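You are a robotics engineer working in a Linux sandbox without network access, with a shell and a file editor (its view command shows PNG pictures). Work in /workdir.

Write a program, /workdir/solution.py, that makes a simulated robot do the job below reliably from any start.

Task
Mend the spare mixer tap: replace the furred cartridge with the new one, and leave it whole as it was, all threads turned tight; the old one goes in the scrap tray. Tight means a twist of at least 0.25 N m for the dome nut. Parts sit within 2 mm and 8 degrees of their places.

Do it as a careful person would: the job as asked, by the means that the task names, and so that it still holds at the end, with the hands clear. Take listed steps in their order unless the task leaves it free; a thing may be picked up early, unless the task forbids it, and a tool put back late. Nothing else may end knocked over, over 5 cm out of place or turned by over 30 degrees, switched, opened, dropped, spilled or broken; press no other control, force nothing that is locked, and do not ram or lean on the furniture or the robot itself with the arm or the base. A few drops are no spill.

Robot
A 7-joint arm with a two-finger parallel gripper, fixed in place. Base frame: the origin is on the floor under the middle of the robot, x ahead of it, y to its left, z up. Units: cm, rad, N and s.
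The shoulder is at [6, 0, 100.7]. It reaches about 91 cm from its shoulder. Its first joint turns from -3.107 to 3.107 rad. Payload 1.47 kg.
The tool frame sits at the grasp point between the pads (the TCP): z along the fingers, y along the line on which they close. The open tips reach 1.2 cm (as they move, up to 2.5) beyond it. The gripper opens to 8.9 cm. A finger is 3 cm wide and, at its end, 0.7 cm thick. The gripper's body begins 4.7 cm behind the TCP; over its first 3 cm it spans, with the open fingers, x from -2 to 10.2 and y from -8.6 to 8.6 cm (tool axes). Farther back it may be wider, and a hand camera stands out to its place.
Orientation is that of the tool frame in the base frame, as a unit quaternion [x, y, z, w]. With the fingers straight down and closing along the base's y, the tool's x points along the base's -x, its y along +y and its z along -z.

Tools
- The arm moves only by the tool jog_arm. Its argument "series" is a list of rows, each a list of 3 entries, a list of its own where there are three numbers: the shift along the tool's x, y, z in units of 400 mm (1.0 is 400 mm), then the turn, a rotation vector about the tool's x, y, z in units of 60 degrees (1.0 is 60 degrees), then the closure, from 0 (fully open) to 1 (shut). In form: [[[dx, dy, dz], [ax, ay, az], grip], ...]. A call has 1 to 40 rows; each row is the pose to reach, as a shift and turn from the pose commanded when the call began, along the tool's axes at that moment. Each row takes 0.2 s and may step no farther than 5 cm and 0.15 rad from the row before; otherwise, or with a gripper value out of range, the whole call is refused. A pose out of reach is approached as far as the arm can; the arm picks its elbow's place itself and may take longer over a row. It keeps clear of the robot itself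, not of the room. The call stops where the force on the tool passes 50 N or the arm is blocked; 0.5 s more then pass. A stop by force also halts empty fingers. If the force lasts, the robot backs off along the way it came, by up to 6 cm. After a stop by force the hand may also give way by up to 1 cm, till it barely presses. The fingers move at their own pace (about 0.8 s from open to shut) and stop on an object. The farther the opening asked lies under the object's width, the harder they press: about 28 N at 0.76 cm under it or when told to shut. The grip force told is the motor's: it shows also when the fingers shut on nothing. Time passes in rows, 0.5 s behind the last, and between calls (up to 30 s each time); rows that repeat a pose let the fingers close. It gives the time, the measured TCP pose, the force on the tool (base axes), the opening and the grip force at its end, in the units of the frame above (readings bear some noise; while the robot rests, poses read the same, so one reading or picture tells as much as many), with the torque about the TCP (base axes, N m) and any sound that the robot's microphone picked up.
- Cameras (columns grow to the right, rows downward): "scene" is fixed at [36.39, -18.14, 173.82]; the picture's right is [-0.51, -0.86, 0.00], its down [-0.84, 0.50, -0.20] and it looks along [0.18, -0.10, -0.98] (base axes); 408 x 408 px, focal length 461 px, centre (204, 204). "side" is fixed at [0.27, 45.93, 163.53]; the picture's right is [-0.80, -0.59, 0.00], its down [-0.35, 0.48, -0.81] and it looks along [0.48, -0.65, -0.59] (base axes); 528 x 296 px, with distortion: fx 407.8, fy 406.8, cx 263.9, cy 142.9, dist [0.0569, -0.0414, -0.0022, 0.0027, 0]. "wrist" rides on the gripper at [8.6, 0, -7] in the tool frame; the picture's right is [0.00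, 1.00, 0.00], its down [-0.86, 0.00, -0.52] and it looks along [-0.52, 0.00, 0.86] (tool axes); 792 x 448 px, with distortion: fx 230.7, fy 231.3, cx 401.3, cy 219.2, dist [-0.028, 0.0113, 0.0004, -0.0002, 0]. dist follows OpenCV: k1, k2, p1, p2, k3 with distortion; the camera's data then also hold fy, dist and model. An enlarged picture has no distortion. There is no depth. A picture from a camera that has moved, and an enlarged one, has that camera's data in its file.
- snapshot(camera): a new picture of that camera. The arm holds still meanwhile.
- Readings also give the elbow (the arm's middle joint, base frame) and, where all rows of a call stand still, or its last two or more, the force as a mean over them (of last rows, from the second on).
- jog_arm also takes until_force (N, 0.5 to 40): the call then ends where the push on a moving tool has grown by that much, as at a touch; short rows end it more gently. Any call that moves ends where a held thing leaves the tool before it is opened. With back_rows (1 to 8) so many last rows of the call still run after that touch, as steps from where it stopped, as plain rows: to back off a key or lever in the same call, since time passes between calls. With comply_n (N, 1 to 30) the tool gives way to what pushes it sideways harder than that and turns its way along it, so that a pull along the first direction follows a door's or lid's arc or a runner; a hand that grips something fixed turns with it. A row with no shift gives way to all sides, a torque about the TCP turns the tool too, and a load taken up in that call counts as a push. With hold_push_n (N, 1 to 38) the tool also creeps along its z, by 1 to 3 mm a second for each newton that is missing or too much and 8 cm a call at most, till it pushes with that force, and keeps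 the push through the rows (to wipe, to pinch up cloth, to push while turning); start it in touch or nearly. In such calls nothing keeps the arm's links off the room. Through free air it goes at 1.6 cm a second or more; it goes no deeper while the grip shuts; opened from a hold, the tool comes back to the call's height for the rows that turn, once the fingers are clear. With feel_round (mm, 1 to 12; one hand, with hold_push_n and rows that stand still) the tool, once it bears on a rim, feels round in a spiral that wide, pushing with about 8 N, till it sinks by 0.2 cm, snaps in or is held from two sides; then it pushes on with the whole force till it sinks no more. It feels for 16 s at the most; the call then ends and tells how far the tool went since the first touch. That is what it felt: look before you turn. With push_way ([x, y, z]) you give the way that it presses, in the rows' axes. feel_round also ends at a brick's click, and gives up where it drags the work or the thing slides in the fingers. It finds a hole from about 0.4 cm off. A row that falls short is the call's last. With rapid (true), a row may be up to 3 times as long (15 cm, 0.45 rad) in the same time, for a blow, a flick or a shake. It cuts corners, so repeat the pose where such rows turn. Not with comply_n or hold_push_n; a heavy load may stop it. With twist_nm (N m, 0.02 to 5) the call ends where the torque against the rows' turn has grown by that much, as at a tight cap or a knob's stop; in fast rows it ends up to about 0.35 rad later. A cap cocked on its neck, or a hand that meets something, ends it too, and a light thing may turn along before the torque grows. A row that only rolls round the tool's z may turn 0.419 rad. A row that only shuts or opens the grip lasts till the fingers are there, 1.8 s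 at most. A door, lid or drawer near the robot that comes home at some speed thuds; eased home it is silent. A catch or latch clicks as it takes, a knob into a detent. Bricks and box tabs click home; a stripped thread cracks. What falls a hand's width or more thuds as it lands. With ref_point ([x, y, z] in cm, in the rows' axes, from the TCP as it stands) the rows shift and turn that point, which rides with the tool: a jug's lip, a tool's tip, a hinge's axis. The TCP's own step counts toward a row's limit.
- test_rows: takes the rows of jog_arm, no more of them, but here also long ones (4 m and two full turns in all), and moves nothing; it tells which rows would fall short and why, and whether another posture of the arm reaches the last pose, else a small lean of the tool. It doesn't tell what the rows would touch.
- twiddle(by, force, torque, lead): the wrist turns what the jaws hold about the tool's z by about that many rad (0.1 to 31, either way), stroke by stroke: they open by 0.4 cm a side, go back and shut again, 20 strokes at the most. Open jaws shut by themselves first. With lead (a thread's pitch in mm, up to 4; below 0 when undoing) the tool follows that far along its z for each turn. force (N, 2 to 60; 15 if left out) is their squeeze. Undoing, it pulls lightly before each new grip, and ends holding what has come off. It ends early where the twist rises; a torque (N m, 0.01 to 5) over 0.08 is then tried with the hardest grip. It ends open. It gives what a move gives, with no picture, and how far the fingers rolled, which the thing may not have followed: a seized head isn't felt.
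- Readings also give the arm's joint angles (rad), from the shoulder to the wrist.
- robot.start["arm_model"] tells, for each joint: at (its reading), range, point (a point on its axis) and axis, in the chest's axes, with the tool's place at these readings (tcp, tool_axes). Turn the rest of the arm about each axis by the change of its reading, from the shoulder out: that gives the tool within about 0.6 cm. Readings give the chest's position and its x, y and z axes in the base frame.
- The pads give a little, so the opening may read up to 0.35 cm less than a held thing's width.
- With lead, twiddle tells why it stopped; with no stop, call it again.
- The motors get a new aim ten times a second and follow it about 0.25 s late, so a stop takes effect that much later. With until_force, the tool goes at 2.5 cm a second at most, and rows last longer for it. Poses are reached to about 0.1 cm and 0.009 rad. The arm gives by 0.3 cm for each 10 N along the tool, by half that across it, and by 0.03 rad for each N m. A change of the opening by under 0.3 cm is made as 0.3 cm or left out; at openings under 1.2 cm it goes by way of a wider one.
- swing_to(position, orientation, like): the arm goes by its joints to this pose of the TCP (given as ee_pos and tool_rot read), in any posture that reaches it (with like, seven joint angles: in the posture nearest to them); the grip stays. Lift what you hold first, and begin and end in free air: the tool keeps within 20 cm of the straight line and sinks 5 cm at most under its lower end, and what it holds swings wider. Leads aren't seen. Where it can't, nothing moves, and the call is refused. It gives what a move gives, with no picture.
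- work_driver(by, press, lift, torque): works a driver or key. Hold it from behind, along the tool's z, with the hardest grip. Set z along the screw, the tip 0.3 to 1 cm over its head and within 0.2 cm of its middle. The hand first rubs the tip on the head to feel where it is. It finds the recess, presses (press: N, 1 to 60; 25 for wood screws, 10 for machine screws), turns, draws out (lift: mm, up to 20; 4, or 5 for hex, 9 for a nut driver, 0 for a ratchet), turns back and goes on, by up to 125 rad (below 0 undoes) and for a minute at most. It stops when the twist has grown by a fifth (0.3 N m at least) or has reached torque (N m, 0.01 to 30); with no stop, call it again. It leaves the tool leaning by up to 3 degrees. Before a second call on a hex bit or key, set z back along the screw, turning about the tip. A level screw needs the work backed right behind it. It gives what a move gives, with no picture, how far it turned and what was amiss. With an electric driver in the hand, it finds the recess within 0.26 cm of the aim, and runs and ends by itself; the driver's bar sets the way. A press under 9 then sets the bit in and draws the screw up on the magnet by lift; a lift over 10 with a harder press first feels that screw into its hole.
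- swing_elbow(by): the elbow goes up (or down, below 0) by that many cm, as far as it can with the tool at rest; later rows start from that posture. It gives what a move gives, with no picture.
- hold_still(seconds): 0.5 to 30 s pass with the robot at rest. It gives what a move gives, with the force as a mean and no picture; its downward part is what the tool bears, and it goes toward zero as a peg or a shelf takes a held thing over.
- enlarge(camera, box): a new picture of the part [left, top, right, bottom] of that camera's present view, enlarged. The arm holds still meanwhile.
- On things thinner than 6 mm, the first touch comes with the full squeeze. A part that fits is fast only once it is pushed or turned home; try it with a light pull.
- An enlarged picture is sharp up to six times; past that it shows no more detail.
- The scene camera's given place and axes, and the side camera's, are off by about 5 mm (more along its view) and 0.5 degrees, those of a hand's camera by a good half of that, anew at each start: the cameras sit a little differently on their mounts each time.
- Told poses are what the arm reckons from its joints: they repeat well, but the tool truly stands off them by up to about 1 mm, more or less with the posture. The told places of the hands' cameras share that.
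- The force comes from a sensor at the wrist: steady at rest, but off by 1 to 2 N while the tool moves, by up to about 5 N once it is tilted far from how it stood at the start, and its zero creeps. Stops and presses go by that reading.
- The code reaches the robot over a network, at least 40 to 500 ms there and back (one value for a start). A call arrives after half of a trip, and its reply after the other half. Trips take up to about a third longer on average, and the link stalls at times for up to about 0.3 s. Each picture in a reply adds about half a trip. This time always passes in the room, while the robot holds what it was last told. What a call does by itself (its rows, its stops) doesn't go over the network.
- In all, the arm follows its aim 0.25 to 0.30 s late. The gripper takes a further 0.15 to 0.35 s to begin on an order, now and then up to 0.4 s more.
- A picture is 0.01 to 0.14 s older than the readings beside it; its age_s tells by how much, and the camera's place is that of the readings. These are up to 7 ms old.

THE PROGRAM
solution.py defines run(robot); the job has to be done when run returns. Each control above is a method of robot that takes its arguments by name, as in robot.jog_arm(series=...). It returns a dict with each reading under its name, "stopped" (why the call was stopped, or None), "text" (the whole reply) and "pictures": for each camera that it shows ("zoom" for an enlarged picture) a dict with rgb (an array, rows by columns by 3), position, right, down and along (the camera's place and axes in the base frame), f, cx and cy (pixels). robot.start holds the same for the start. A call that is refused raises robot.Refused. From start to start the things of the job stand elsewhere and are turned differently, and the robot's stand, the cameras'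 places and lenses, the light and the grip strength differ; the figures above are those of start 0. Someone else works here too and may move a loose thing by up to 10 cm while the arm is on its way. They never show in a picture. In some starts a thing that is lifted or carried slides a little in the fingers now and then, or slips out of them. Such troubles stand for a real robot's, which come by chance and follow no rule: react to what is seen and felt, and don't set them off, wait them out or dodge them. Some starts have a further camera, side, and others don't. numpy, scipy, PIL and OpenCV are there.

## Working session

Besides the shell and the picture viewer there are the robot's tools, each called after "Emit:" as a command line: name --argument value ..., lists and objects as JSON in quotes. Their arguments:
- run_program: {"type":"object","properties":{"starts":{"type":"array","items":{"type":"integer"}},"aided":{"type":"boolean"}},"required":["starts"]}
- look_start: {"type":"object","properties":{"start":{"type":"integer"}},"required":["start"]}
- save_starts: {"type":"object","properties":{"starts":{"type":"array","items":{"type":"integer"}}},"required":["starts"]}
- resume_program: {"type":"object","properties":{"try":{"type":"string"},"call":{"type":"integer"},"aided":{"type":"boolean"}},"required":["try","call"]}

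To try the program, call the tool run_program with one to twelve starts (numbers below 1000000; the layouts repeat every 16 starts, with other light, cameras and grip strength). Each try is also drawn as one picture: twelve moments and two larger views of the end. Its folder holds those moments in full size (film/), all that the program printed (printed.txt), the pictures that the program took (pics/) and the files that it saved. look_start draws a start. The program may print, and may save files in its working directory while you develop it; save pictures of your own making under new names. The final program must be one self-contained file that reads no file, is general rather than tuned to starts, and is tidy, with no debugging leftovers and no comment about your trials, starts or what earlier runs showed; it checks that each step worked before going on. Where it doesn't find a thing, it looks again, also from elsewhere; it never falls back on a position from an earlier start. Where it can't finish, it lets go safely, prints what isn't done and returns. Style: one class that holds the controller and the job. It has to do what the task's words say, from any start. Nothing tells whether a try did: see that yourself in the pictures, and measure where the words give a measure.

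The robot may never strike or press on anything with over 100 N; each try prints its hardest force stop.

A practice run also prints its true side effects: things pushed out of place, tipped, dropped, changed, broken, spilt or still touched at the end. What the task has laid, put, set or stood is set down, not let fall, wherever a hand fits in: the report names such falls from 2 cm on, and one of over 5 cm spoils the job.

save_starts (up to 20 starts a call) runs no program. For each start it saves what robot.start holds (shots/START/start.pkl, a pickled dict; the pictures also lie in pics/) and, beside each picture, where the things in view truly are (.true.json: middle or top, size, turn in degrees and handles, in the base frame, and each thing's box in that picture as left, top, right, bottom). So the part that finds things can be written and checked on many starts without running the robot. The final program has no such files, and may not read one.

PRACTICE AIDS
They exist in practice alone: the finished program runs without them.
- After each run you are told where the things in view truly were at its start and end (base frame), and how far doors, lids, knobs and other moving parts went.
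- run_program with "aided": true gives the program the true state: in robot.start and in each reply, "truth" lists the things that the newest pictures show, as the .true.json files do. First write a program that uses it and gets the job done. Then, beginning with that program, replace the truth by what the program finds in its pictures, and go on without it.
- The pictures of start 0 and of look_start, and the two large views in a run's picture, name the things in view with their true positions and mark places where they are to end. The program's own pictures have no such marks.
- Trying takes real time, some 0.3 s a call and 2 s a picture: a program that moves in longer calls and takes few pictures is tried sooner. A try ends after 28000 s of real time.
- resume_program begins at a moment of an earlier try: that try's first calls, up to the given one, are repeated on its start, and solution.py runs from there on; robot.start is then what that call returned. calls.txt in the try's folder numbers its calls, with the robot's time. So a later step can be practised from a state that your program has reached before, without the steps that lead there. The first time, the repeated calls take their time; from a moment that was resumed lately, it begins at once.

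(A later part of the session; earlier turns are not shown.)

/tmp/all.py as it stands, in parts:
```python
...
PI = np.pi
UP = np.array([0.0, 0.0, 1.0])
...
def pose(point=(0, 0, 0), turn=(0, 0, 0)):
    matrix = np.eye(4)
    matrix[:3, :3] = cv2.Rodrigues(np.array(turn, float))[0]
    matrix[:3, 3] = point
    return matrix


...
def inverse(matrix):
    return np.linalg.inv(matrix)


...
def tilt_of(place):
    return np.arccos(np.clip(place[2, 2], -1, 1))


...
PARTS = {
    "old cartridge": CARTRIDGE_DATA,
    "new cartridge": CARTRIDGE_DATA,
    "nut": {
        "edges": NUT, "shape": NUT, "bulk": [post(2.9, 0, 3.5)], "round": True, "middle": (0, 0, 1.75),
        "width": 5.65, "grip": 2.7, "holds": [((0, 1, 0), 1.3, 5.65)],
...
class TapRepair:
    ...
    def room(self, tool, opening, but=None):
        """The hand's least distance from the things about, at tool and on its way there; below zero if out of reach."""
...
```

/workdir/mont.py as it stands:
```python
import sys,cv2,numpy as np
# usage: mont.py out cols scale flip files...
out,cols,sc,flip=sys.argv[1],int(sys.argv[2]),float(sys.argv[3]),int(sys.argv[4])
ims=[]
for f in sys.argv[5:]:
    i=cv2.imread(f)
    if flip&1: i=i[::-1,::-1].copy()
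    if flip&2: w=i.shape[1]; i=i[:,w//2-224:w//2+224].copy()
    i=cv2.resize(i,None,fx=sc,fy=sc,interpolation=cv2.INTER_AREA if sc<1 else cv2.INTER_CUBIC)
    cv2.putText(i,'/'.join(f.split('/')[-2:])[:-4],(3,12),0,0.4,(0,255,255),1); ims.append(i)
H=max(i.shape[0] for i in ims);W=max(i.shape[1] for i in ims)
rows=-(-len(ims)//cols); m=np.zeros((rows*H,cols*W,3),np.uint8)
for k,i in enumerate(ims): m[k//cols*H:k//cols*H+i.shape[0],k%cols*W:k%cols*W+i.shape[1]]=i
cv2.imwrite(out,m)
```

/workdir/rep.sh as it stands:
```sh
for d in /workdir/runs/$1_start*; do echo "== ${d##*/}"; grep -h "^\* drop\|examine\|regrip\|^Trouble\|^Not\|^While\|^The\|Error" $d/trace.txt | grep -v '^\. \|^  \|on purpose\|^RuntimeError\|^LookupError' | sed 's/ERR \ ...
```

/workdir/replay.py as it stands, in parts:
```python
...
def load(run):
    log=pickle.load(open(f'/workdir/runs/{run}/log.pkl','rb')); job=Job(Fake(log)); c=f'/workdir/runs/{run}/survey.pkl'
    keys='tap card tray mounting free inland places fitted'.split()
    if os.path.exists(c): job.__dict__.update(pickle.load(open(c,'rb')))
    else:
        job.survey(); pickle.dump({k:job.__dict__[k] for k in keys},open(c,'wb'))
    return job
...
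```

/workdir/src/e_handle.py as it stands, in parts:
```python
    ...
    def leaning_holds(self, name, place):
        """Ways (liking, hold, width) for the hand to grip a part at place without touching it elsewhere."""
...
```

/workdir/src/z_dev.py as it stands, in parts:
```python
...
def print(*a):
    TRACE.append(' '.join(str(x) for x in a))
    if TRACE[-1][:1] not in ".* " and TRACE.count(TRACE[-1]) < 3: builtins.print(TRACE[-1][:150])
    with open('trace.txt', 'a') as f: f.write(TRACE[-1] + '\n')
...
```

```bash
cd /workdir && sh rep.sh 015 | cut -c1-165 | head -75
```

```text
== 015_start13
* drop nut <[-0.08, 5.55, 16.2] yaw -57.2 tilt 0.2>
* 102 examine nut 0.26 False <[63.51, -13.41, 84.3] yaw 0.2 tilt 2.8> [63.48, -13.42, 84.38] E[-27.46, 61.94, 9.15] truetilt 90
* 129 examine nut 0.18 False <[65.82, -24.74, 77.17] yaw -8.1 tilt 89.9> [65.67, -26.48, 74.0] E[-26.81, 50.9, 0.27] truetilt 90
* 143 examine nut 0.46 False <[64.69, 34.73, 72.85] yaw 5.0 tilt 5.0> [64.21, 30.22, 74.01] E[-26.35, 110.08, -2.31] truetilt 90
* drop old cartridge <[4.61, -2.14, 13.24] yaw -62.9 tilt 0.9>
* 176 examine old cartridge 0.11 False <[62.15, -12.29, 85.41] yaw 0.3 tilt 12.3> [63.48, -13.42, 83.0] E[10.89, 9.09, 12.86] truetilt 90
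* 203 examine old cartridge 0.48 False <[54.55, -20.29, 75.74] yaw 5.8 tilt 90.7> [49.37, -16.98, 74.0] E[-0.01, 0.02, -0.17] truetilt 90
Trouble: the old cartridge lies where the fingers cannot take it.
Trouble: the old cartridge lies where the fingers cannot take it.
Not done: scrapping the furred cartridge, fitting the new cartridge, screwing the nut on tight, pressing the lever home.
== 015_start14
* drop nut <[-1.53, -8.99, 5.2] yaw -57.1 tilt 0.2>
* 124 examine nut 0.58 False <[50.23, -8.06, 74.01] yaw -3.8 tilt 0.3> [54.71, -12.37, 74.03] E[0.02, 0.05, -0.04] truetilt 0
* drop old cartridge <[21.9, -10.03, 3.4] yaw 60.0 tilt 0.0>
* 172 examine old cartridge 0.47 False <[53.65, -35.23, 74.4] yaw 1.2 tilt 0.2> [53.87, -35.18, 74.03] E[0.05, 0.01, -0.0] truetilt 0
* drop new cartridge <[-6.52, -1.12, 11.82] yaw 18.6 tilt 0.2>
* 224 examine new cartridge 0.53 True <[59.91, -6.82, 75.75] yaw -91.7 tilt 91.0> [59.79, -4.75, 74.03] E[0.05, 0.08, 0.02] truetilt 90
* 224 regrip new cartridge <[59.91, -6.82, 75.75] yaw -91.5 tilt 91.0> <[60.0, -3.55, 77.09] yaw -91.5 tilt 154.2> 3.5 [0 0 1]
* drop lever <[-6.73, 6.83, 6.96] yaw 0.1 tilt 0.2>
* 373 examine lever 0.56 False <[76.46, -8.88, 76.69] yaw 99.7 tilt 175.1> [77.04, -10.33, 74.03] E[0.11, 0.04, -0.08] truetilt 176
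* 373 regrip lever <[76.46, -8.88, 76.69] yaw 99.7 tilt 175.1> <[76.47, -8.98, 76.64] yaw -80.3 tilt 179.8> 4.4 [0.09, -0.0, -1.0]
* 420 examine lever 0.57 False <[67.81, -0.15, 76.77] yaw 144.5 tilt 175.2> [68.34, -0.55, 74.04] E[0.03, 0.03, -0.01] truetilt 176
* 420 regrip lever <[67.81, -0.15, 76.77] yaw 144.5 tilt 175.2> <[67.89, -0.2, 76.72] yaw -35.5 tilt 180.0> 4.4 [0.08, 0.0, -1.0]
* 466 examine lever 0.59 False <[67.66, -0.13, 76.78] yaw 144.7 tilt 174.8> [68.26, -0.63, 74.04] E[0.01, 0.05, 0.03] truetilt 176
* 466 regrip lever <[67.66, -0.13, 76.78] yaw 144.7 tilt 174.8> <[68.15, 0.74, 77.92] yaw -125.3 tilt 145.3> 4.4 [-0.15 -0.99 0]
* drop lever <[-15.14, 3.88, 6.59] yaw -159.7 tilt 125.6>
* 511 examine lever 0.55 False <[73.48, 3.63, 76.17] yaw -140.1 tilt 89.1> [72.72, 2.29, 74.04] E[0.05, 0.09, -0.06] truetilt 89
* 511 regrip lever <[73.48, 3.63, 76.17] yaw -140.1 tilt 89.1> <[72.58, 2.61, 78.35] yaw -55.6 tilt 171.4> 2.7 [0 0.64 0.77]
* 559 examine lever 0.56 False <[52.1, -6.75, 74.03] yaw -65.8 tilt 0.2> [53.64, -9.37, 74.03] E[0.02, 0.07, 0.02] truetilt 0
The tap is mended.
== 015_start15
* drop old cartridge <[0.58, -0.22, 13.42] yaw -7.8 tilt 0.8>
* 125 examine old cartridge 0.31 False <[68.25, -13.41, 84.83] yaw 8.7 tilt 24.7> [68.48, -13.44, 83.02] E[0.12, -0.14, -0.13] truetilt 33
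* 152 examine old cartridge 0.21 True <[69.95, 36.74, 75.5] yaw 85.4 tilt 101.7> [69.4, 30.18, 74.03] E[0.75, 45.62, -13.33] truetilt 33
* 166 examine old cartridge 0.12 False <[65.89, -10.82, 76.11] yaw -77.5 tilt 106.9> [63.89, -4.45, 74.02] E[-3.69, 4.55, -13.01] truetilt 33
* 193 examine old cartridge 0.16 False <[74.74, -13.78, 76.11] yaw 168.7 tilt 99.4> [81.91, -13.56, 74.02] E[9.15, -2.09, -12.55] truetilt 33
* 206 examine old cartridge 0.53 True <[77.43, -5.77, 74.06] yaw 0.3 tilt 1.1> [73.49, -3.92, 74.02] E[9.39, 5.82, -10.44] truetilt 46
* 233 examine old cartridge 0.09 False <[46.99, -14.46, 75.68] yaw -179.0 tilt 76.7> [48.99, -14.48, 74.02] E[-17.71, -2.45, -11.44] truetilt 46
* 260 examine old cartridge 0.09 False <[76.31, 7.47, 75.61] yaw 17.1 tilt 82.1> [75.95, 8.86, 74.03] E[5.14, 18.14, -11.82] truetilt 46
* 274 examine old cartridge 0.18 False <[64.61, -6.66, 74.24] yaw 105.0 tilt 76.0> [63.47, -8.45, 74.02] E[-3.1, 1.86, -12.62] truetilt 58
* 288 examine old cartridge 0.51 False <[77.42, -5.83, 73.97] yaw -0.0 tilt 0.6> [73.47, -8.43, 74.02] E[9.09, 5.7, -10.23] truetilt 64
Trouble: the new cartridge does not stand where it was seen.
* 348 examine new cartridge 0.18 False <[55.33, -40.86, 75.15] yaw -99.0 tilt 75.1> [57.92, -35.82, 74.02] E[-2.75, -1.97, -1.81] truetilt 0
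* 362 examine new cartridge 0.21 False <[70.54, 36.52, 75.6] yaw 61.8 tilt 104.1> [69.76, 30.32, 74.03] E[10.9, 69.11, -3.01] truetilt 0
* 376 examine new cartridge 0.14 False <[69.86, -23.22, 75.65] yaw 6.7 tilt 82.1> [70.41, -24.03, 74.02] E[8.23, 11.84, -1.68] truetilt 0
* 403 examine new cartridge 0.15 False <[74.47, -9.45, 73.58] yaw -179.2 tilt 77.0> [78.95, -6.26, 74.02] E[19.48, 26.33, -3.45] truetilt 0
* 416 examine new cartridge 0.17 False <[74.33, -15.23, 76.12] yaw 178.6 tilt 99.2> [79.04, -14.47, 74.02] E[19.39, 20.54, -2.2] truetilt 0
* 442 examine new cartridge 0.19 False <[69.82, -18.26, 75.38] yaw 177.1 tilt 97.9> [77.39, -18.53, 74.02] E[14.89, 17.41, -2.86] truetilt 0
* 468 examine new cartridge 0.05 False <[79.96, 8.5, 73.79] yaw 4.8 tilt 19.6> [77.23, 8.22, 74.03] E[22.8, 43.79, -0.82] truetilt 0
* 481 examine new cartridge 0.18 False <[63.3, -8.91, 73.54] yaw 174.5 tilt 69.7> [63.47, -8.45, 74.02] E[8.2, 26.78, -3.12] truetilt 0
* 495 examine new cartridge 0.17 False <[73.56, -8.84, 76.37] yaw -7.3 tilt 102.3> [73.47, -8.43, 74.02] E[11.94, 26.91, -2.13] truetilt 0
* 509 examine new cartridge 0.38 False <[67.25, -13.39, 73.14] yaw -4.7 tilt 21.6> [63.49, -18.45, 74.02] E[9.03, 20.82, -1.56] truetilt 0
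* 523 examine new cartridge 0.35 False <[73.97, -18.27, 74.6] yaw 1.2 tilt 85.4> [73.49, -18.43, 74.02] E[12.29, 17.17, -2.9] truetilt 0
Trouble: the new cartridge was not found.
* 549 examine new cartridge 0.2 False <[54.86, -30.22, 74.87] yaw 120.0 tilt 72.9> [58.17, -35.61, 74.02] E[-1.76, 2.6, -1.92] truetilt 0
* 563 examine new cartridge 0.2 True <[70.69, 36.37, 75.46] yaw 62.3 tilt 98.5> [69.9, 30.33, 74.03] E[11.04, 68.89, -2.82] truetilt 0
* 577 examine new cartridge 0.15 False <[69.88, -26.56, 73.31] yaw 8.7 tilt 77.0> [70.63, -24.44, 74.02] E[8.31, 8.54, -3.7] truetilt 0
* 603 examine new cartridge 0.06 False <[78.26, -8.31, 74.51] yaw 4.6 tilt 10.8> [82.68, -8.9, 74.02] E[20.61, 27.2, 0.05] truetilt 0
* 616 examine new cartridge 0.13 False <[74.52, -15.31, 76.46] yaw 176.4 tilt 101.8> [81.83, -18.9, 74.02] E[19.55, 20.22, -2.03] truetilt 0
* 642 examine new cartridge 0.08 False <[77.12, -20.25, 74.18] yaw -24.7 tilt 69.1> [79.16, -23.56, 74.02] E[15.83, 16.45, -2.42] truetilt 0
* 668 examine new cartridge 0.05 False <[78.89, 9.66, 74.95] yaw -5.0 tilt 15.7> [81.0, 7.04, 74.03] E[20.44, 44.21, 0.38] truetilt 0
* 681 examine new cartridge 0.22 False <[63.25, -9.05, 73.52] yaw 175.3 tilt 71.8> [63.47, -8.45, 74.02] E[8.19, 26.67, -3.26] truetilt 0
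* 695 examine new cartridge 0.19 False <[73.86, -8.84, 75.8] yaw -3.9 tilt 97.5> [73.47, -8.43, 74.02] E[12.19, 26.76, -2.42] truetilt 0
* 709 examine new cartridge 0.27 False <[63.11, -18.1, 75.66] yaw 178.0 tilt 95.3> [63.49, -18.45, 74.02] E[8.2, 17.59, -2.43] truetilt 0
* 723 examine new cartridge 0.34 False <[73.96, -18.31, 74.58] yaw 0.3 tilt 85.6> [73.49, -18.43, 74.02] E[12.27, 17.18, -2.93] truetilt 0
Trouble: the new cartridge was not found.
Not done: fitting the new cartridge, screwing the nut on tight, pressing the lever home.
== 015_start2
* drop lever <[-10.39, -1.46, 5.76] yaw 66.9 tilt 0.5>
* 75 examine lever 0.56 False <[33.81, 42.8, 74.02] yaw 19.5 tilt 0.4> [35.44, 43.22, 74.03] E[0.01, -0.07, 0.0] truetilt 0
* drop nut <[-7.1, 1.81, 14.52] yaw -57.6 tilt 0.3>
* 142 examine nut 0.57 False <[44.84, 50.58, 77.5] yaw 0.8 tilt 179.7> [44.52, 50.01, 74.02] E[0.04, -0.01, 0.05] truetilt 180
* drop old cartridge <[14.89, -6.97, 6.09] yaw 154.4 tilt 0.3>
* 186 examine old cartridge 0.48 False <[47.09, 26.18, 75.7] yaw -44.4 tilt 90.5> [46.02, 27.68, 74.02] E[-0.15, -0.25, -0.03] truetilt 90
```

```bash
cd /workdir && cat >> replay.py <<'EOF'
def state(run, k=-1):
    job=load(run); f=sorted(glob.glob(f'/workdir/runs/{run}/state*.pkl'))[k]; n=int(f[-7:-4])
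    job.__dict__.update(pickle.load(open(f,'rb')))
    job.state=next(job.robot.log[j][2] for j in range(n,-1,-1) if 'ee_pos' in job.robot.log[j][2] and job.robot.log[j][0]!='test_rows')
    return job
def show(x): return f"<{np.round(x[:3,3],1).tolist()} z-axis {np.round(x[:3,2],2).tolist()}>"
EOF
cat > t5.py <<'EOF'
from replay import *
for run in ['015_start2','015_start4','015_start13']:
    job=state(run); name='old cartridge'; known=job.places[name]; part=PARTS[name]
    print(run, {k:show(inverse(job.tap)@v) for k,v in job.places.items()})
    spins=np.arctan2(known[2,1],known[2,0])+np.arange(12)*PI/6
    H=[(l,place,h,w) for place in (known@pose(turn=s*UP) for s in spins) for l,h,w in job.leaning_holds(name,place)]
    out={}
    for l,place,h,w in H:
        t=place@h; key=(round(np.degrees(PI-tilt_of(t))/5)*5, round(float(t[2,0]>0)), round(float(t[:3,2]@known[:3,2]>0)))
        out[key]=max(out.get(key,-9),round(job.room(t,w+1.2,name),2))
    print(len(H), sorted(out.items()))
EOF
python3 t5.py
```

```text
015_start2 {'new cartridge': '<[10.2, 4.8, 0.0] z-axis [-0.0, -0.0, 1.0]>', 'lever': '<[-9.9, -4.3, -0.0] z-axis [0.01, 0.0, 1.0]>', 'nut': '<[-7.6, 9.0, 3.5] z-axis [-0.0, 0.0, -1.0]>', 'old cartridge': '<[11.2, -6.7, 1.7] z-axis [-1.0, -0.01, -0.01]>'}
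64 [((0, 0, 1), np.float64(-0.96)), ((0, 1, 1), np.float64(-0.96)), ((10, 0, 0), np.float64(-0.95)), ((10, 0, 1), np.float64(-0.98)), ((10, 1, 0), np.float64(-0.95)), ((10, 1, 1), np.float64(-0.98)), ((15, 0, 0), np.float64(-0.94)), ((15, 0, 1), np.float64(-0.99)), ((15, 1, 0), np.float64(-0.94)), ((15, 1, 1), np.float64(-0.99)), ((25, 0, 0), np.float64(-1.17)), ((25, 0, 1), np.float64(-1.01)), ((25, 1, 0), np.float64(-1.17)), ((25, 1, 1), np.float64(-1.01)), ((35, 0, 0), np.float64(-1.62)), ((35, 0, 1), np.float64(-1.25)), ((35, 1, 0), np.float64(-1.62)), ((35, 1, 1), np.float64(-1.25)), ((45, 1, 0), np.float64(-2.15)), ((45, 1, 1), np.float64(-1.27)), ((50, 1, 0), np.float64(-2.64)), ((50, 1, 1), np.float64(-1.27)), ((60, 1, 0), np.float64(-2.66)), ((60, 1, 1), np.float64(-1.27))]
015_start4 {'new cartridge': '<[-8.1, -10.8, -0.0] z-axis [-0.0, -0.0, 1.0]>', 'lever': '<[-23.5, -5.0, 2.7] z-axis [-0.08, 0.03, -1.0]>', 'nut': '<[-14.0, 0.0, -0.0] z-axis [0.0, 0.0, 1.0]>', 'old cartridge': '<[-13.2, -4.5, 1.7] z-axis [-0.99, -0.14, -0.02]>'}
64 [((0, 0, 1), np.float64(-1.21)), ((0, 1, 1), np.float64(-1.21)), ((10, 0, 0), np.float64(-1.16)), ((10, 0, 1), np.float64(-1.28)), ((10, 1, 0), np.float64(-1.16)), ((10, 1, 1), np.float64(-1.28)), ((15, 0, 0), np.float64(-1.13)), ((15, 0, 1), np.float64(-1.24)), ((15, 1, 0), np.float64(-1.13)), ((15, 1, 1), np.float64(-1.24)), ((25, 0, 0), np.float64(-1.1)), ((25, 0, 1), np.float64(-1.89)), ((25, 1, 0), np.float64(-1.1)), ((25, 1, 1), np.float64(-1.25)), ((35, 0, 0), np.float64(-1.07)), ((35, 0, 1), np.float64(-2.67)), ((35, 1, 0), np.float64(-1.07)), ((35, 1, 1), np.float64(-1.31)), ((45, 1, 0), np.float64(-0.91)), ((45, 1, 1), np.float64(-1.66)), ((50, 1, 0), np.float64(-0.73)), ((50, 1, 1), np.float64(-2.76)), ((60, 1, 0), np.float64(-0.58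)), ((60, 1, 1), np.float64(-4.11))]
015_start13 {'new cartridge': '<[-11.9, 0.9, -0.0] z-axis [-0.0, -0.0, 1.0]>', 'lever': '<[-2.0, -12.0, -0.0] z-axis [-0.0, -0.0, 1.0]>', 'nut': '<[-48.2, 1.4, -1.2] z-axis [0.03, -0.08, 1.0]>', 'old cartridge': '<[6.8, -9.0, 1.7] z-axis [0.1, -0.99, -0.01]>'}
64 [((0, 0, 1), np.float64(-0.58)), ((0, 1, 1), np.float64(-0.61)), ((10, 0, 0), np.float64(-0.54)), ((10, 0, 1), np.float64(-1.42)), ((10, 1, 0), np.float64(-0.54)), ((10, 1, 1), np.float64(-0.6)), ((15, 0, 0), -1.0), ((15, 0, 1), np.float64(-2.21)), ((15, 1, 0), -1.0), ((15, 1, 1), np.float64(-0.62)), ((25, 0, 0), -1.0), ((25, 0, 1), np.float64(-2.34)), ((25, 1, 0), -1.0), ((25, 1, 1), np.float64(-0.63)), ((35, 0, 0), -1.0), ((35, 0, 1), np.float64(-2.42)), ((35, 1, 0), -1.0), ((35, 1, 1), np.float64(-1.22)), ((45, 1, 0), np.float64(-0.52)), ((45, 1, 1), np.float64(-2.03)), ((50, 1, 0), np.float64(-0.5)), ((50, 1, 1), -1.0), ((60, 1, 0), -1.0), ((60, 1, 1), -1.0)]
```

```bash
cd /workdir && python3 mont.py /tmp/m.png 2 0.8 0 $(ls runs/015_start2/v*examine.jpg | tail -1) $(ls runs/015_start4/v*examine.jpg | tail -1) $(ls runs/015_start13/v*examine.jpg | tail -1) runs/015_start15/v125_examine.jpg
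```

```text
(no output)
```

View /tmp/m.png

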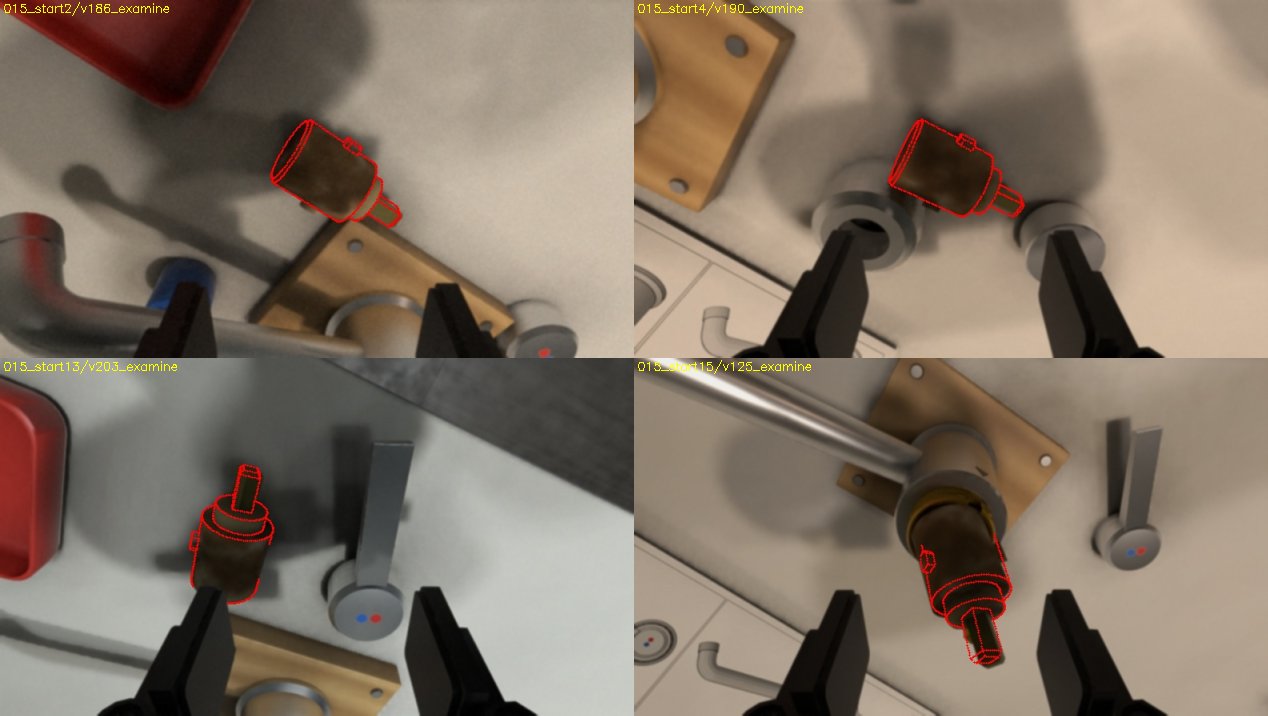

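```bash
cd /workdir && wc -l src/*.py && cat src/a_shapes.py
```

```text
  317 src/a_shapes.py
  242 src/b_vision.py
  256 src/c_move.py
  284 src/d_see.py
  186 src/e_handle.py
  220 src/f_steps.py
   69 src/z_dev.py
 1574 total
"""Replace the cartridge of a mixer tap.

The lever is pulled off, the dome nut unscrewed and the furred cartridge put in
the scrap tray; then the new cartridge, the nut and the lever go on in turn.
Parts are located by fitting their edges in the wrist camera's pictures, and
every step is checked by sight or by touch. Units: cm, rad, N and N m.
"""

import functools
import itertools

import cv2
import numpy as np
from scipy.optimize import least_squares
from scipy.spatial import ConvexHull
from scipy.spatial.transform import Rotation

PI = np.pi
UP = np.array([0.0, 0.0, 1.0])
SIDES = (-1, 1)


# Poses, as 4 x 4 matrices

def pose(point=(0, 0, 0), turn=(0, 0, 0)):
    matrix = np.eye(4)
    matrix[:3, :3] = cv2.Rodrigues(np.array(turn, float))[0]
    matrix[:3, 3] = point
    return matrix


def apply(matrix, points):
    return np.asarray(points, float) @ matrix[:3, :3].T + matrix[:3, 3]


def inverse(matrix):
    return np.linalg.inv(matrix)


def turn_of(matrix):
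    return Rotation.from_matrix(matrix[:3, :3]).as_rotvec()


def yaw_of(matrix):
    """Turn about the vertical; for the hand, the way that its camera faces."""
    return np.arctan2(-matrix[0, 1], matrix[1, 1])


def tilt_of(place):
    return np.arccos(np.clip(place[2, 2], -1, 1))


def spun(matrix, angle, shift=(0, 0, 0)):
    """The pose turned about the vertical through its origin, and shifted."""
    result = pose(turn=angle * UP) @ matrix
    result[:3, 3] = matrix[:3, 3] + shift
    return result


def raised(matrix, height):
    return spun(matrix, 0, height * UP)


def levelled(place):
    """The pose set upright, if it all but is."""
    return pose(place[:3, 3], yaw_of(place) * UP) if tilt_of(place) < 0.07 else place


def pointing_down(point, heading):
    return pose(point, heading * UP) @ pose(turn=(0, PI, 0))


def between(start, end, turn, step, swing):
    """Poses on the straight way from start to end, turning by that much about the vertical."""
    lean = turn_of(inverse(spun(start, turn)) @ end)
    shift = end[:3, 3] - start[:3, 3]
    if np.hypot(*shift[:2]) > 0.3 or np.linalg.norm(lean) > 0.02 or end[2, 2] > -0.9998:
        swing = min(swing, 0.14)
    count = int(max(np.linalg.norm(shift) / step, (abs(turn) + np.linalg.norm(lean)) / swing)) + 1
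    return [spun(start, turn * t, shift * t) @ pose(turn=lean * t) for t in np.arange(1, count + 1) / count]


def wrapped(angle):
    return (angle + PI) % (2 * PI) - PI


def grid(*axes):
    return np.array(list(itertools.product(*axes)), float)


def span(half, step):
    return np.arange(-round(half / step), round(half / step) + 1) * step


# Solids

def lathe(*profile):
    """Solid of revolution about z; its (r, z) outline runs counter-clockwise."""
    return {"profile": np.array(profile, float)}


def block(corners):
    """Convex solid with these corners."""
    corners = np.array(corners, float)
    faces = np.unique(ConvexHull(corners).equations.round(6), axis=0)
    on = np.abs(corners @ faces[:, :3].T + faces[:, 3]) < 1e-4
    bent = faces[:, :3] @ faces[:, :3].T < 0.98
    edges = [(corners[i], corners[j]) for i, j in itertools.combinations(range(len(corners)), 2)
             if bent[np.ix_(on[i] & on[j], on[i] & on[j])].any()]
    return {"faces": faces, "edges": np.array(edges), "skin": np.vstack([corners, along_edges(edges, 1.0)[0]])}


def box(xs, ys, zs):
    return block(grid(xs, ys, zs))


def post(radius, low, high):
    return block([(radius * np.cos(a), radius * np.sin(a), z) for a in np.arange(12) * PI / 6 for z in (low, high)])


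def lifted(solids, height):
    """The solids moved along z."""
    moves = {"profile": lambda v: v + (0, height), "edges": lambda v: v + height * UP,
             "skin": lambda v: v + height * UP,
             "faces": lambda v: v - np.outer(v[:, 2], (0, 0, 0, height)),
             "circles": lambda v: v + (0, 0, height, 0)}
    return [{key: moves[key](value) for key, value in solid.items()} for solid in solids]


def along_edges(edges, gap):
    """Evenly spread points on straight edges, and the edges' directions there."""
    points, ways = [np.zeros((0, 3))], [np.zeros((0, 3))]
    for a, b in edges:
        length = np.linalg.norm(b - a)
        count = max(1, int(length / gap))
        points.append(a + (np.arange(count)[:, None] + 0.5) / count * (b - a))
        ways.append(np.tile((b - a) / length, (count, 1)))
    return np.vstack(points), np.vstack(ways)


def outline(solids, eye, gap):
    """Points and directions of all edges of the solids, with their contours as seen from eye."""
    edges, circles = [], []
    for solid in solids:
        edges += list(solid.get("edges", []))
        circles += list(solid.get("circles", []))
        profile = solid.get("profile", np.zeros((0, 2)))
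        for (r0, z0), (r1, z1) in zip(profile, np.roll(profile, -1, 0)):
            if r0 > 0:
                circles.append((0, 0, z0, r0))
            if r0 > 0 and z1 > z0:
                cosine = (r0 + (r1 - r0) / (z1 - z0) * (eye[2] - z0)) / max(np.hypot(*eye[:2]), 1e-6)
                for side in SIDES if abs(cosine) < 1 else ():
                    angle = np.arctan2(eye[1], eye[0]) + side * np.arccos(cosine)
                    out = np.array([np.cos(angle), np.sin(angle), 0])
                    edges.append((r0 * out + z0 * UP, r1 * out + z1 * UP))
    pieces = [along_edges(edges, gap)]
    for *centre, radius in circles:
        angles = np.linspace(0, 2 * PI, max(8, int(2 * PI * radius / gap)), endpoint=False)
        out = np.stack([np.cos(angles), np.sin(angles), 0 * angles], 1)
        pieces.append((centre + radius * out, np.cross(UP, out)))
    return np.vstack([p for p, _ in pieces]), np.vstack([w for _, w in pieces])


def hidden(solids, points, eye):
    """Which points the solids hide from eye."""
    rays = eye - points
    lengths = np.linalg.norm(rays, axis=1, keepdims=True)
    rays = rays / lengths
    result = np.zeros(len(points), bool)
    for solid in solids:
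        if "faces" in solid:
            normals, offsets = solid["faces"][:, :3], solid["faces"][:, 3]
            rate = rays @ normals.T
            rate[np.abs(rate) < 1e-9] = 1e-9
            cross = -(points @ normals.T + offsets + 0.012) / rate
            result |= np.where(rate < 0, cross, 0).max(1).clip(0) < np.where(rate > 0, cross, lengths).min(1)
        elif "profile" in solid:
            way = points[:, None] + rays[:, None] * np.geomspace(0.04, 12, 40)[:, None]
            r, z = np.hypot(way[..., 0], way[..., 1]) + 0.015, way[..., 2]
            within = np.zeros(r.shape, bool)
            for (r0, z0), (r1, z1) in zip(solid["profile"], np.roll(solid["profile"], -1, 0)):
                if z0 != z1:
                    within ^= ((z0 > z) != (z1 > z)) & (r < r0 + (r1 - r0) * (z - z0) / (z1 - z0))
            result |= within.any(1)
    return result


def skin(things):
    """Points all over things, which are given as (convex solids, pose)."""
    return np.vstack([apply(place, solid["skin"]) for solids, place in things for solid in solids])


def distance(points, things):
    """About the least distance from the points to the things; below zero inside them."""
    least = np.inf
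    for solids, place in things:
        local = apply(inverse(place), points).T
        for solid in solids:
            least = min(least, (solid["faces"][:, :3] @ local + solid["faces"][:, 3:]).max(0).min())
    return least


def clearance(things, others):
    return min(distance(skin(things), others), distance(skin(others), things))


def lowest(solids, place):
    return skin([(solids, place)])[:, 2].min()


def tip_reach(opening):
    """How far the finger tips stand beyond the TCP at this opening."""
    return np.sqrt(5.5 ** 2 - (opening / 2 - 0.9) ** 2) - 3.0


@functools.lru_cache(maxsize=None)
def hand_solids(opening):
    """Two fingers, two knuckles, the body and the camera, in the tool frame."""
    half, tip = opening / 2, tip_reach(opening)
    fingers = [((0, 0), (0.8, 0), (1.6, 2.5), (1.6, 5.5), (0, 5.5)), ((0, 4), (2.6, 4), (4.2, 7), (4.2, 10), (0, 10))]
    return [block([(x, side * (half + out), tip - back) for x in (-1.55, 1.55) for out, back in section])
            for section in fingers for side in SIDES] + [
        box((-2.4, 2.4), (-5.5, 5.5), (-8, -4.7)), box((-3.8, 3.8), (-5.5, 5.5), (-14, -8)),
        box((-6, -3), (-2.5, 2.5), (-13, -7.3)), box((-5, 5), (-5, 5), (-30, -14)),
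        box((3.5, 11), (-2.5, 2.5), (-13, -4.7))]


def clears_table(tool, width):
    """Whether the hand stays over the level z = 0 while it closes on that width."""
    return all(lowest(hand[:2], tool) > 0.12 and lowest(hand[2:], tool) > 0.8
               for hand in (hand_solids(round(width + extra, 1)) for extra in (0, 1.2)))


# The things of the job. Each frame sits at the middle of the foot, with z up. The
# spout and the lever's handle point along x, the cartridge's lug and its slot along -y.

LUG = block([(side * half, y, z) for side in SIDES for y in (-1.72, -2.06)
             for half, z in ((0.16, 2.0), (0.28, 2.2), (0.28, 2.8))])
STEM = block([(i * half, j * half, z) for i in SIDES for j in SIDES
              for half, z in ((0.45, 4.8), (0.45, 6.6), (0.33, 6.8))])
CARTRIDGE = [lathe((0, 0), (1.6, 0), (1.75, 0.15), (1.75, 4), (1.25, 4), (1.25, 4.8), (0, 4.8)), STEM, LUG]
NUT = [lathe((2.3, 0), (2.8, 0), (2.8, 2.3), (2.66, 3.1), (2.1, 3.5), (1.34, 3.5), (1.34, 2.63), (2.3, 2.63))]
HANDLE = block([(x, side * 0.8, z) for side in SIDES for x, z in ((1.5, 1.2), (1.5, 2.45), (9.6, 3), (9.6, 3.6))])
HUB_TOP = 2.7
DOTS = np.array([(0, -0.39, 2.75), (0, 0.39, 2.75)])
LEVER = [lathe((0, 0), (2.2, 0), (2.2, 2.28), (1.91, HUB_TOP), (0, HUB_TOP)), HANDLE,
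         {"circles": np.c_[DOTS, (0.3, 0.3)]}]
BOARD = box((-6.5, 6.5), (-5.5, 5.5), (0, 1.5))
SPOUT = [block(grid((2.5,), (-1.1, 1.1), (4.4, 6.8)).tolist() + grid((15.5,), (-1.1, 1.1), (9.7, 12)).tolist()),
         box((15, 20.3), (-1.3, 1.3), (5.8, 12))]
COLLAR_TOP = 11.75
BODY = [BOARD, post(3.0, 0, 10.3), post(2.2, 0, COLLAR_TOP)] + SPOUT
TRAY = [box((side * 5.7, side * 6), (-4.8, 4.8), (0, 2.5)) for side in SIDES] + [
    box((-6, 6), (side * 4.5, side * 4.8), (0, 2.5)) for side in SIDES]
TRAY_FLOOR = 0.4
CARD_LEAN = pose(turn=(-PI / 6, 0, 0))
CARD = [block(np.vstack([apply(CARD_LEAN, grid((-21.3, 21.3), (0,), (0, 30.6))), grid((-21.3, 21.3), (18,), (0,))]))]
CARD_PRINT = [{"edges": apply(CARD_LEAN, [((-20.2, 0, z), (20.2, 0, z)) for z in (0.2, 14.2, 27.5, 30.6)]
                              + [((x, 0, 0.8), (x, 0, 27.5)) for x in (-21.2, -6.7, 6.7, 21.2)])}]

# What is known of each part:
#   edges, shape: its model, and the same without what tells its turn about z from afar
#   bulk: convex solids round it, the first being what the fingers close on
#   round, middle: whether it may be gripped from any side, and a point near its middle
#   width, grip: its width, and the TCP's height over its foot, when it is held upright from above
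#   holds: other ways to grip it: the line that the fingers close on, the height in the part, the width
#   rests: the ways in the part that may point up when it lies on the table
#   stages: those that it is turned to on its way back to upright, the best first
#   seat, play, over: its foot's height over the table in the tap, and how much higher it
#       sits there before it is made fast, and when it is just clear of the tap
CARTRIDGE_DATA = {
    "edges": CARTRIDGE, "shape": [CARTRIDGE[0], lathe((0, 4.8), (0.52, 4.8), (0.52, 6.75), (0, 6.75))],
    "bulk": [post(2.0, 0, 4.8), post(0.7, 4.8, 6.8)], "round": True, "middle": (0, 0, 3.0),
    "width": 3.5, "grip": 5.5, "holds": [((0, 1, 0), 2.6, 3.5)],
    "rests": [(0, 0, 1), (1, 0, 0)], "stages": [[(0, 0, 1)]], "seat": 9.0, "play": 0.0, "over": 4.2}
PARTS = {
    "old cartridge": CARTRIDGE_DATA,
    "new cartridge": CARTRIDGE_DATA,
    "nut": {
        "edges": NUT, "shape": NUT, "bulk": [post(2.9, 0, 3.5)], "round": True, "middle": (0, 0, 1.75),
        "width": 5.65, "grip": 2.7, "holds": [((0, 1, 0), 1.3, 5.65)],
        "rests": [(0, 0, 1), (1, 0, 0), (0, 0, -1)], "stages": [[(0, 0, 1)], [(1, 0, 0), (-1, 0, 0)]],
        "seat": 10.38, "play": 0.45, "over": 6.3},
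    "lever": {
        "edges": LEVER, "shape": LEVER, "bulk": [post(2.25, 0, HUB_TOP), HANDLE], "round": False,
        "middle": (2.0, 0, 1.5), "width": 4.4, "grip": 2.65,
        "holds": [hold for side in SIDES for hold in (
            ((0, side, 0), 1.2, 4.4), ((side, 0, 0), 0.3, 4.4), ((0, 0, side), 1.35, HUB_TOP))],
        "rests": [(0, 0, 1), (-0.147, 0.989, 0), (-0.147, -0.989, 0), (0.078, 0, -0.997)],
        "stages": [[(0, 0, 1)], [(0, 0.64, 0.77), (0, -0.64, 0.77)], [(-0.147, 0.989, 0), (-0.147, -0.989, 0)]],
        "seat": 14.1, "play": 0.15, "over": 2.9},
}
for data in PARTS.values():
    data["rim"] = outline(data["shape"], UP, 0.2)[0]
LEAD = 0.15 / (2 * PI)      # the nut's travel for each radian
TIGHT = 0.4                 # twist that the nut is turned to
HARDEST = 43                # push or pull on the lever
CRUISE = 26.0               # height of the TCP over the table for the empty hand's long ways
FULL_OPENING = 8.9
GIVE = 0.03                 # of the arm, for each newton
ROLL_LIMITS = (0.5, 2 * PI - 0.5)   # of the hand's heading, counted from the way that the arm reaches
STROKE = ROLL_LIMITS[1] - ROLL_LIMITS[0]
LIKELY = 0.3                # agreement with the pictures that shows a model to be where it is expected
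SURE = 0.42                 # and that shows it anywhere
MAP_HALF = 45               # how far the table is mapped round the tap


def resting(name, up):
    """The pose of a part on the level z = 0, its middle over the origin, with that way in it pointing up."""
    axis = np.cross(up, UP) + (0, 1e-9, 0)
    place = pose(turn=axis / np.linalg.norm(axis) * np.arccos(up[2] / np.linalg.norm(up)))
    heights = apply(place, PARTS[name]["rim"])[:, 2]
    place[:3, 3] = -np.array([*apply(place, PARTS[name]["middle"])[:2], heights.min()])
    return place
```

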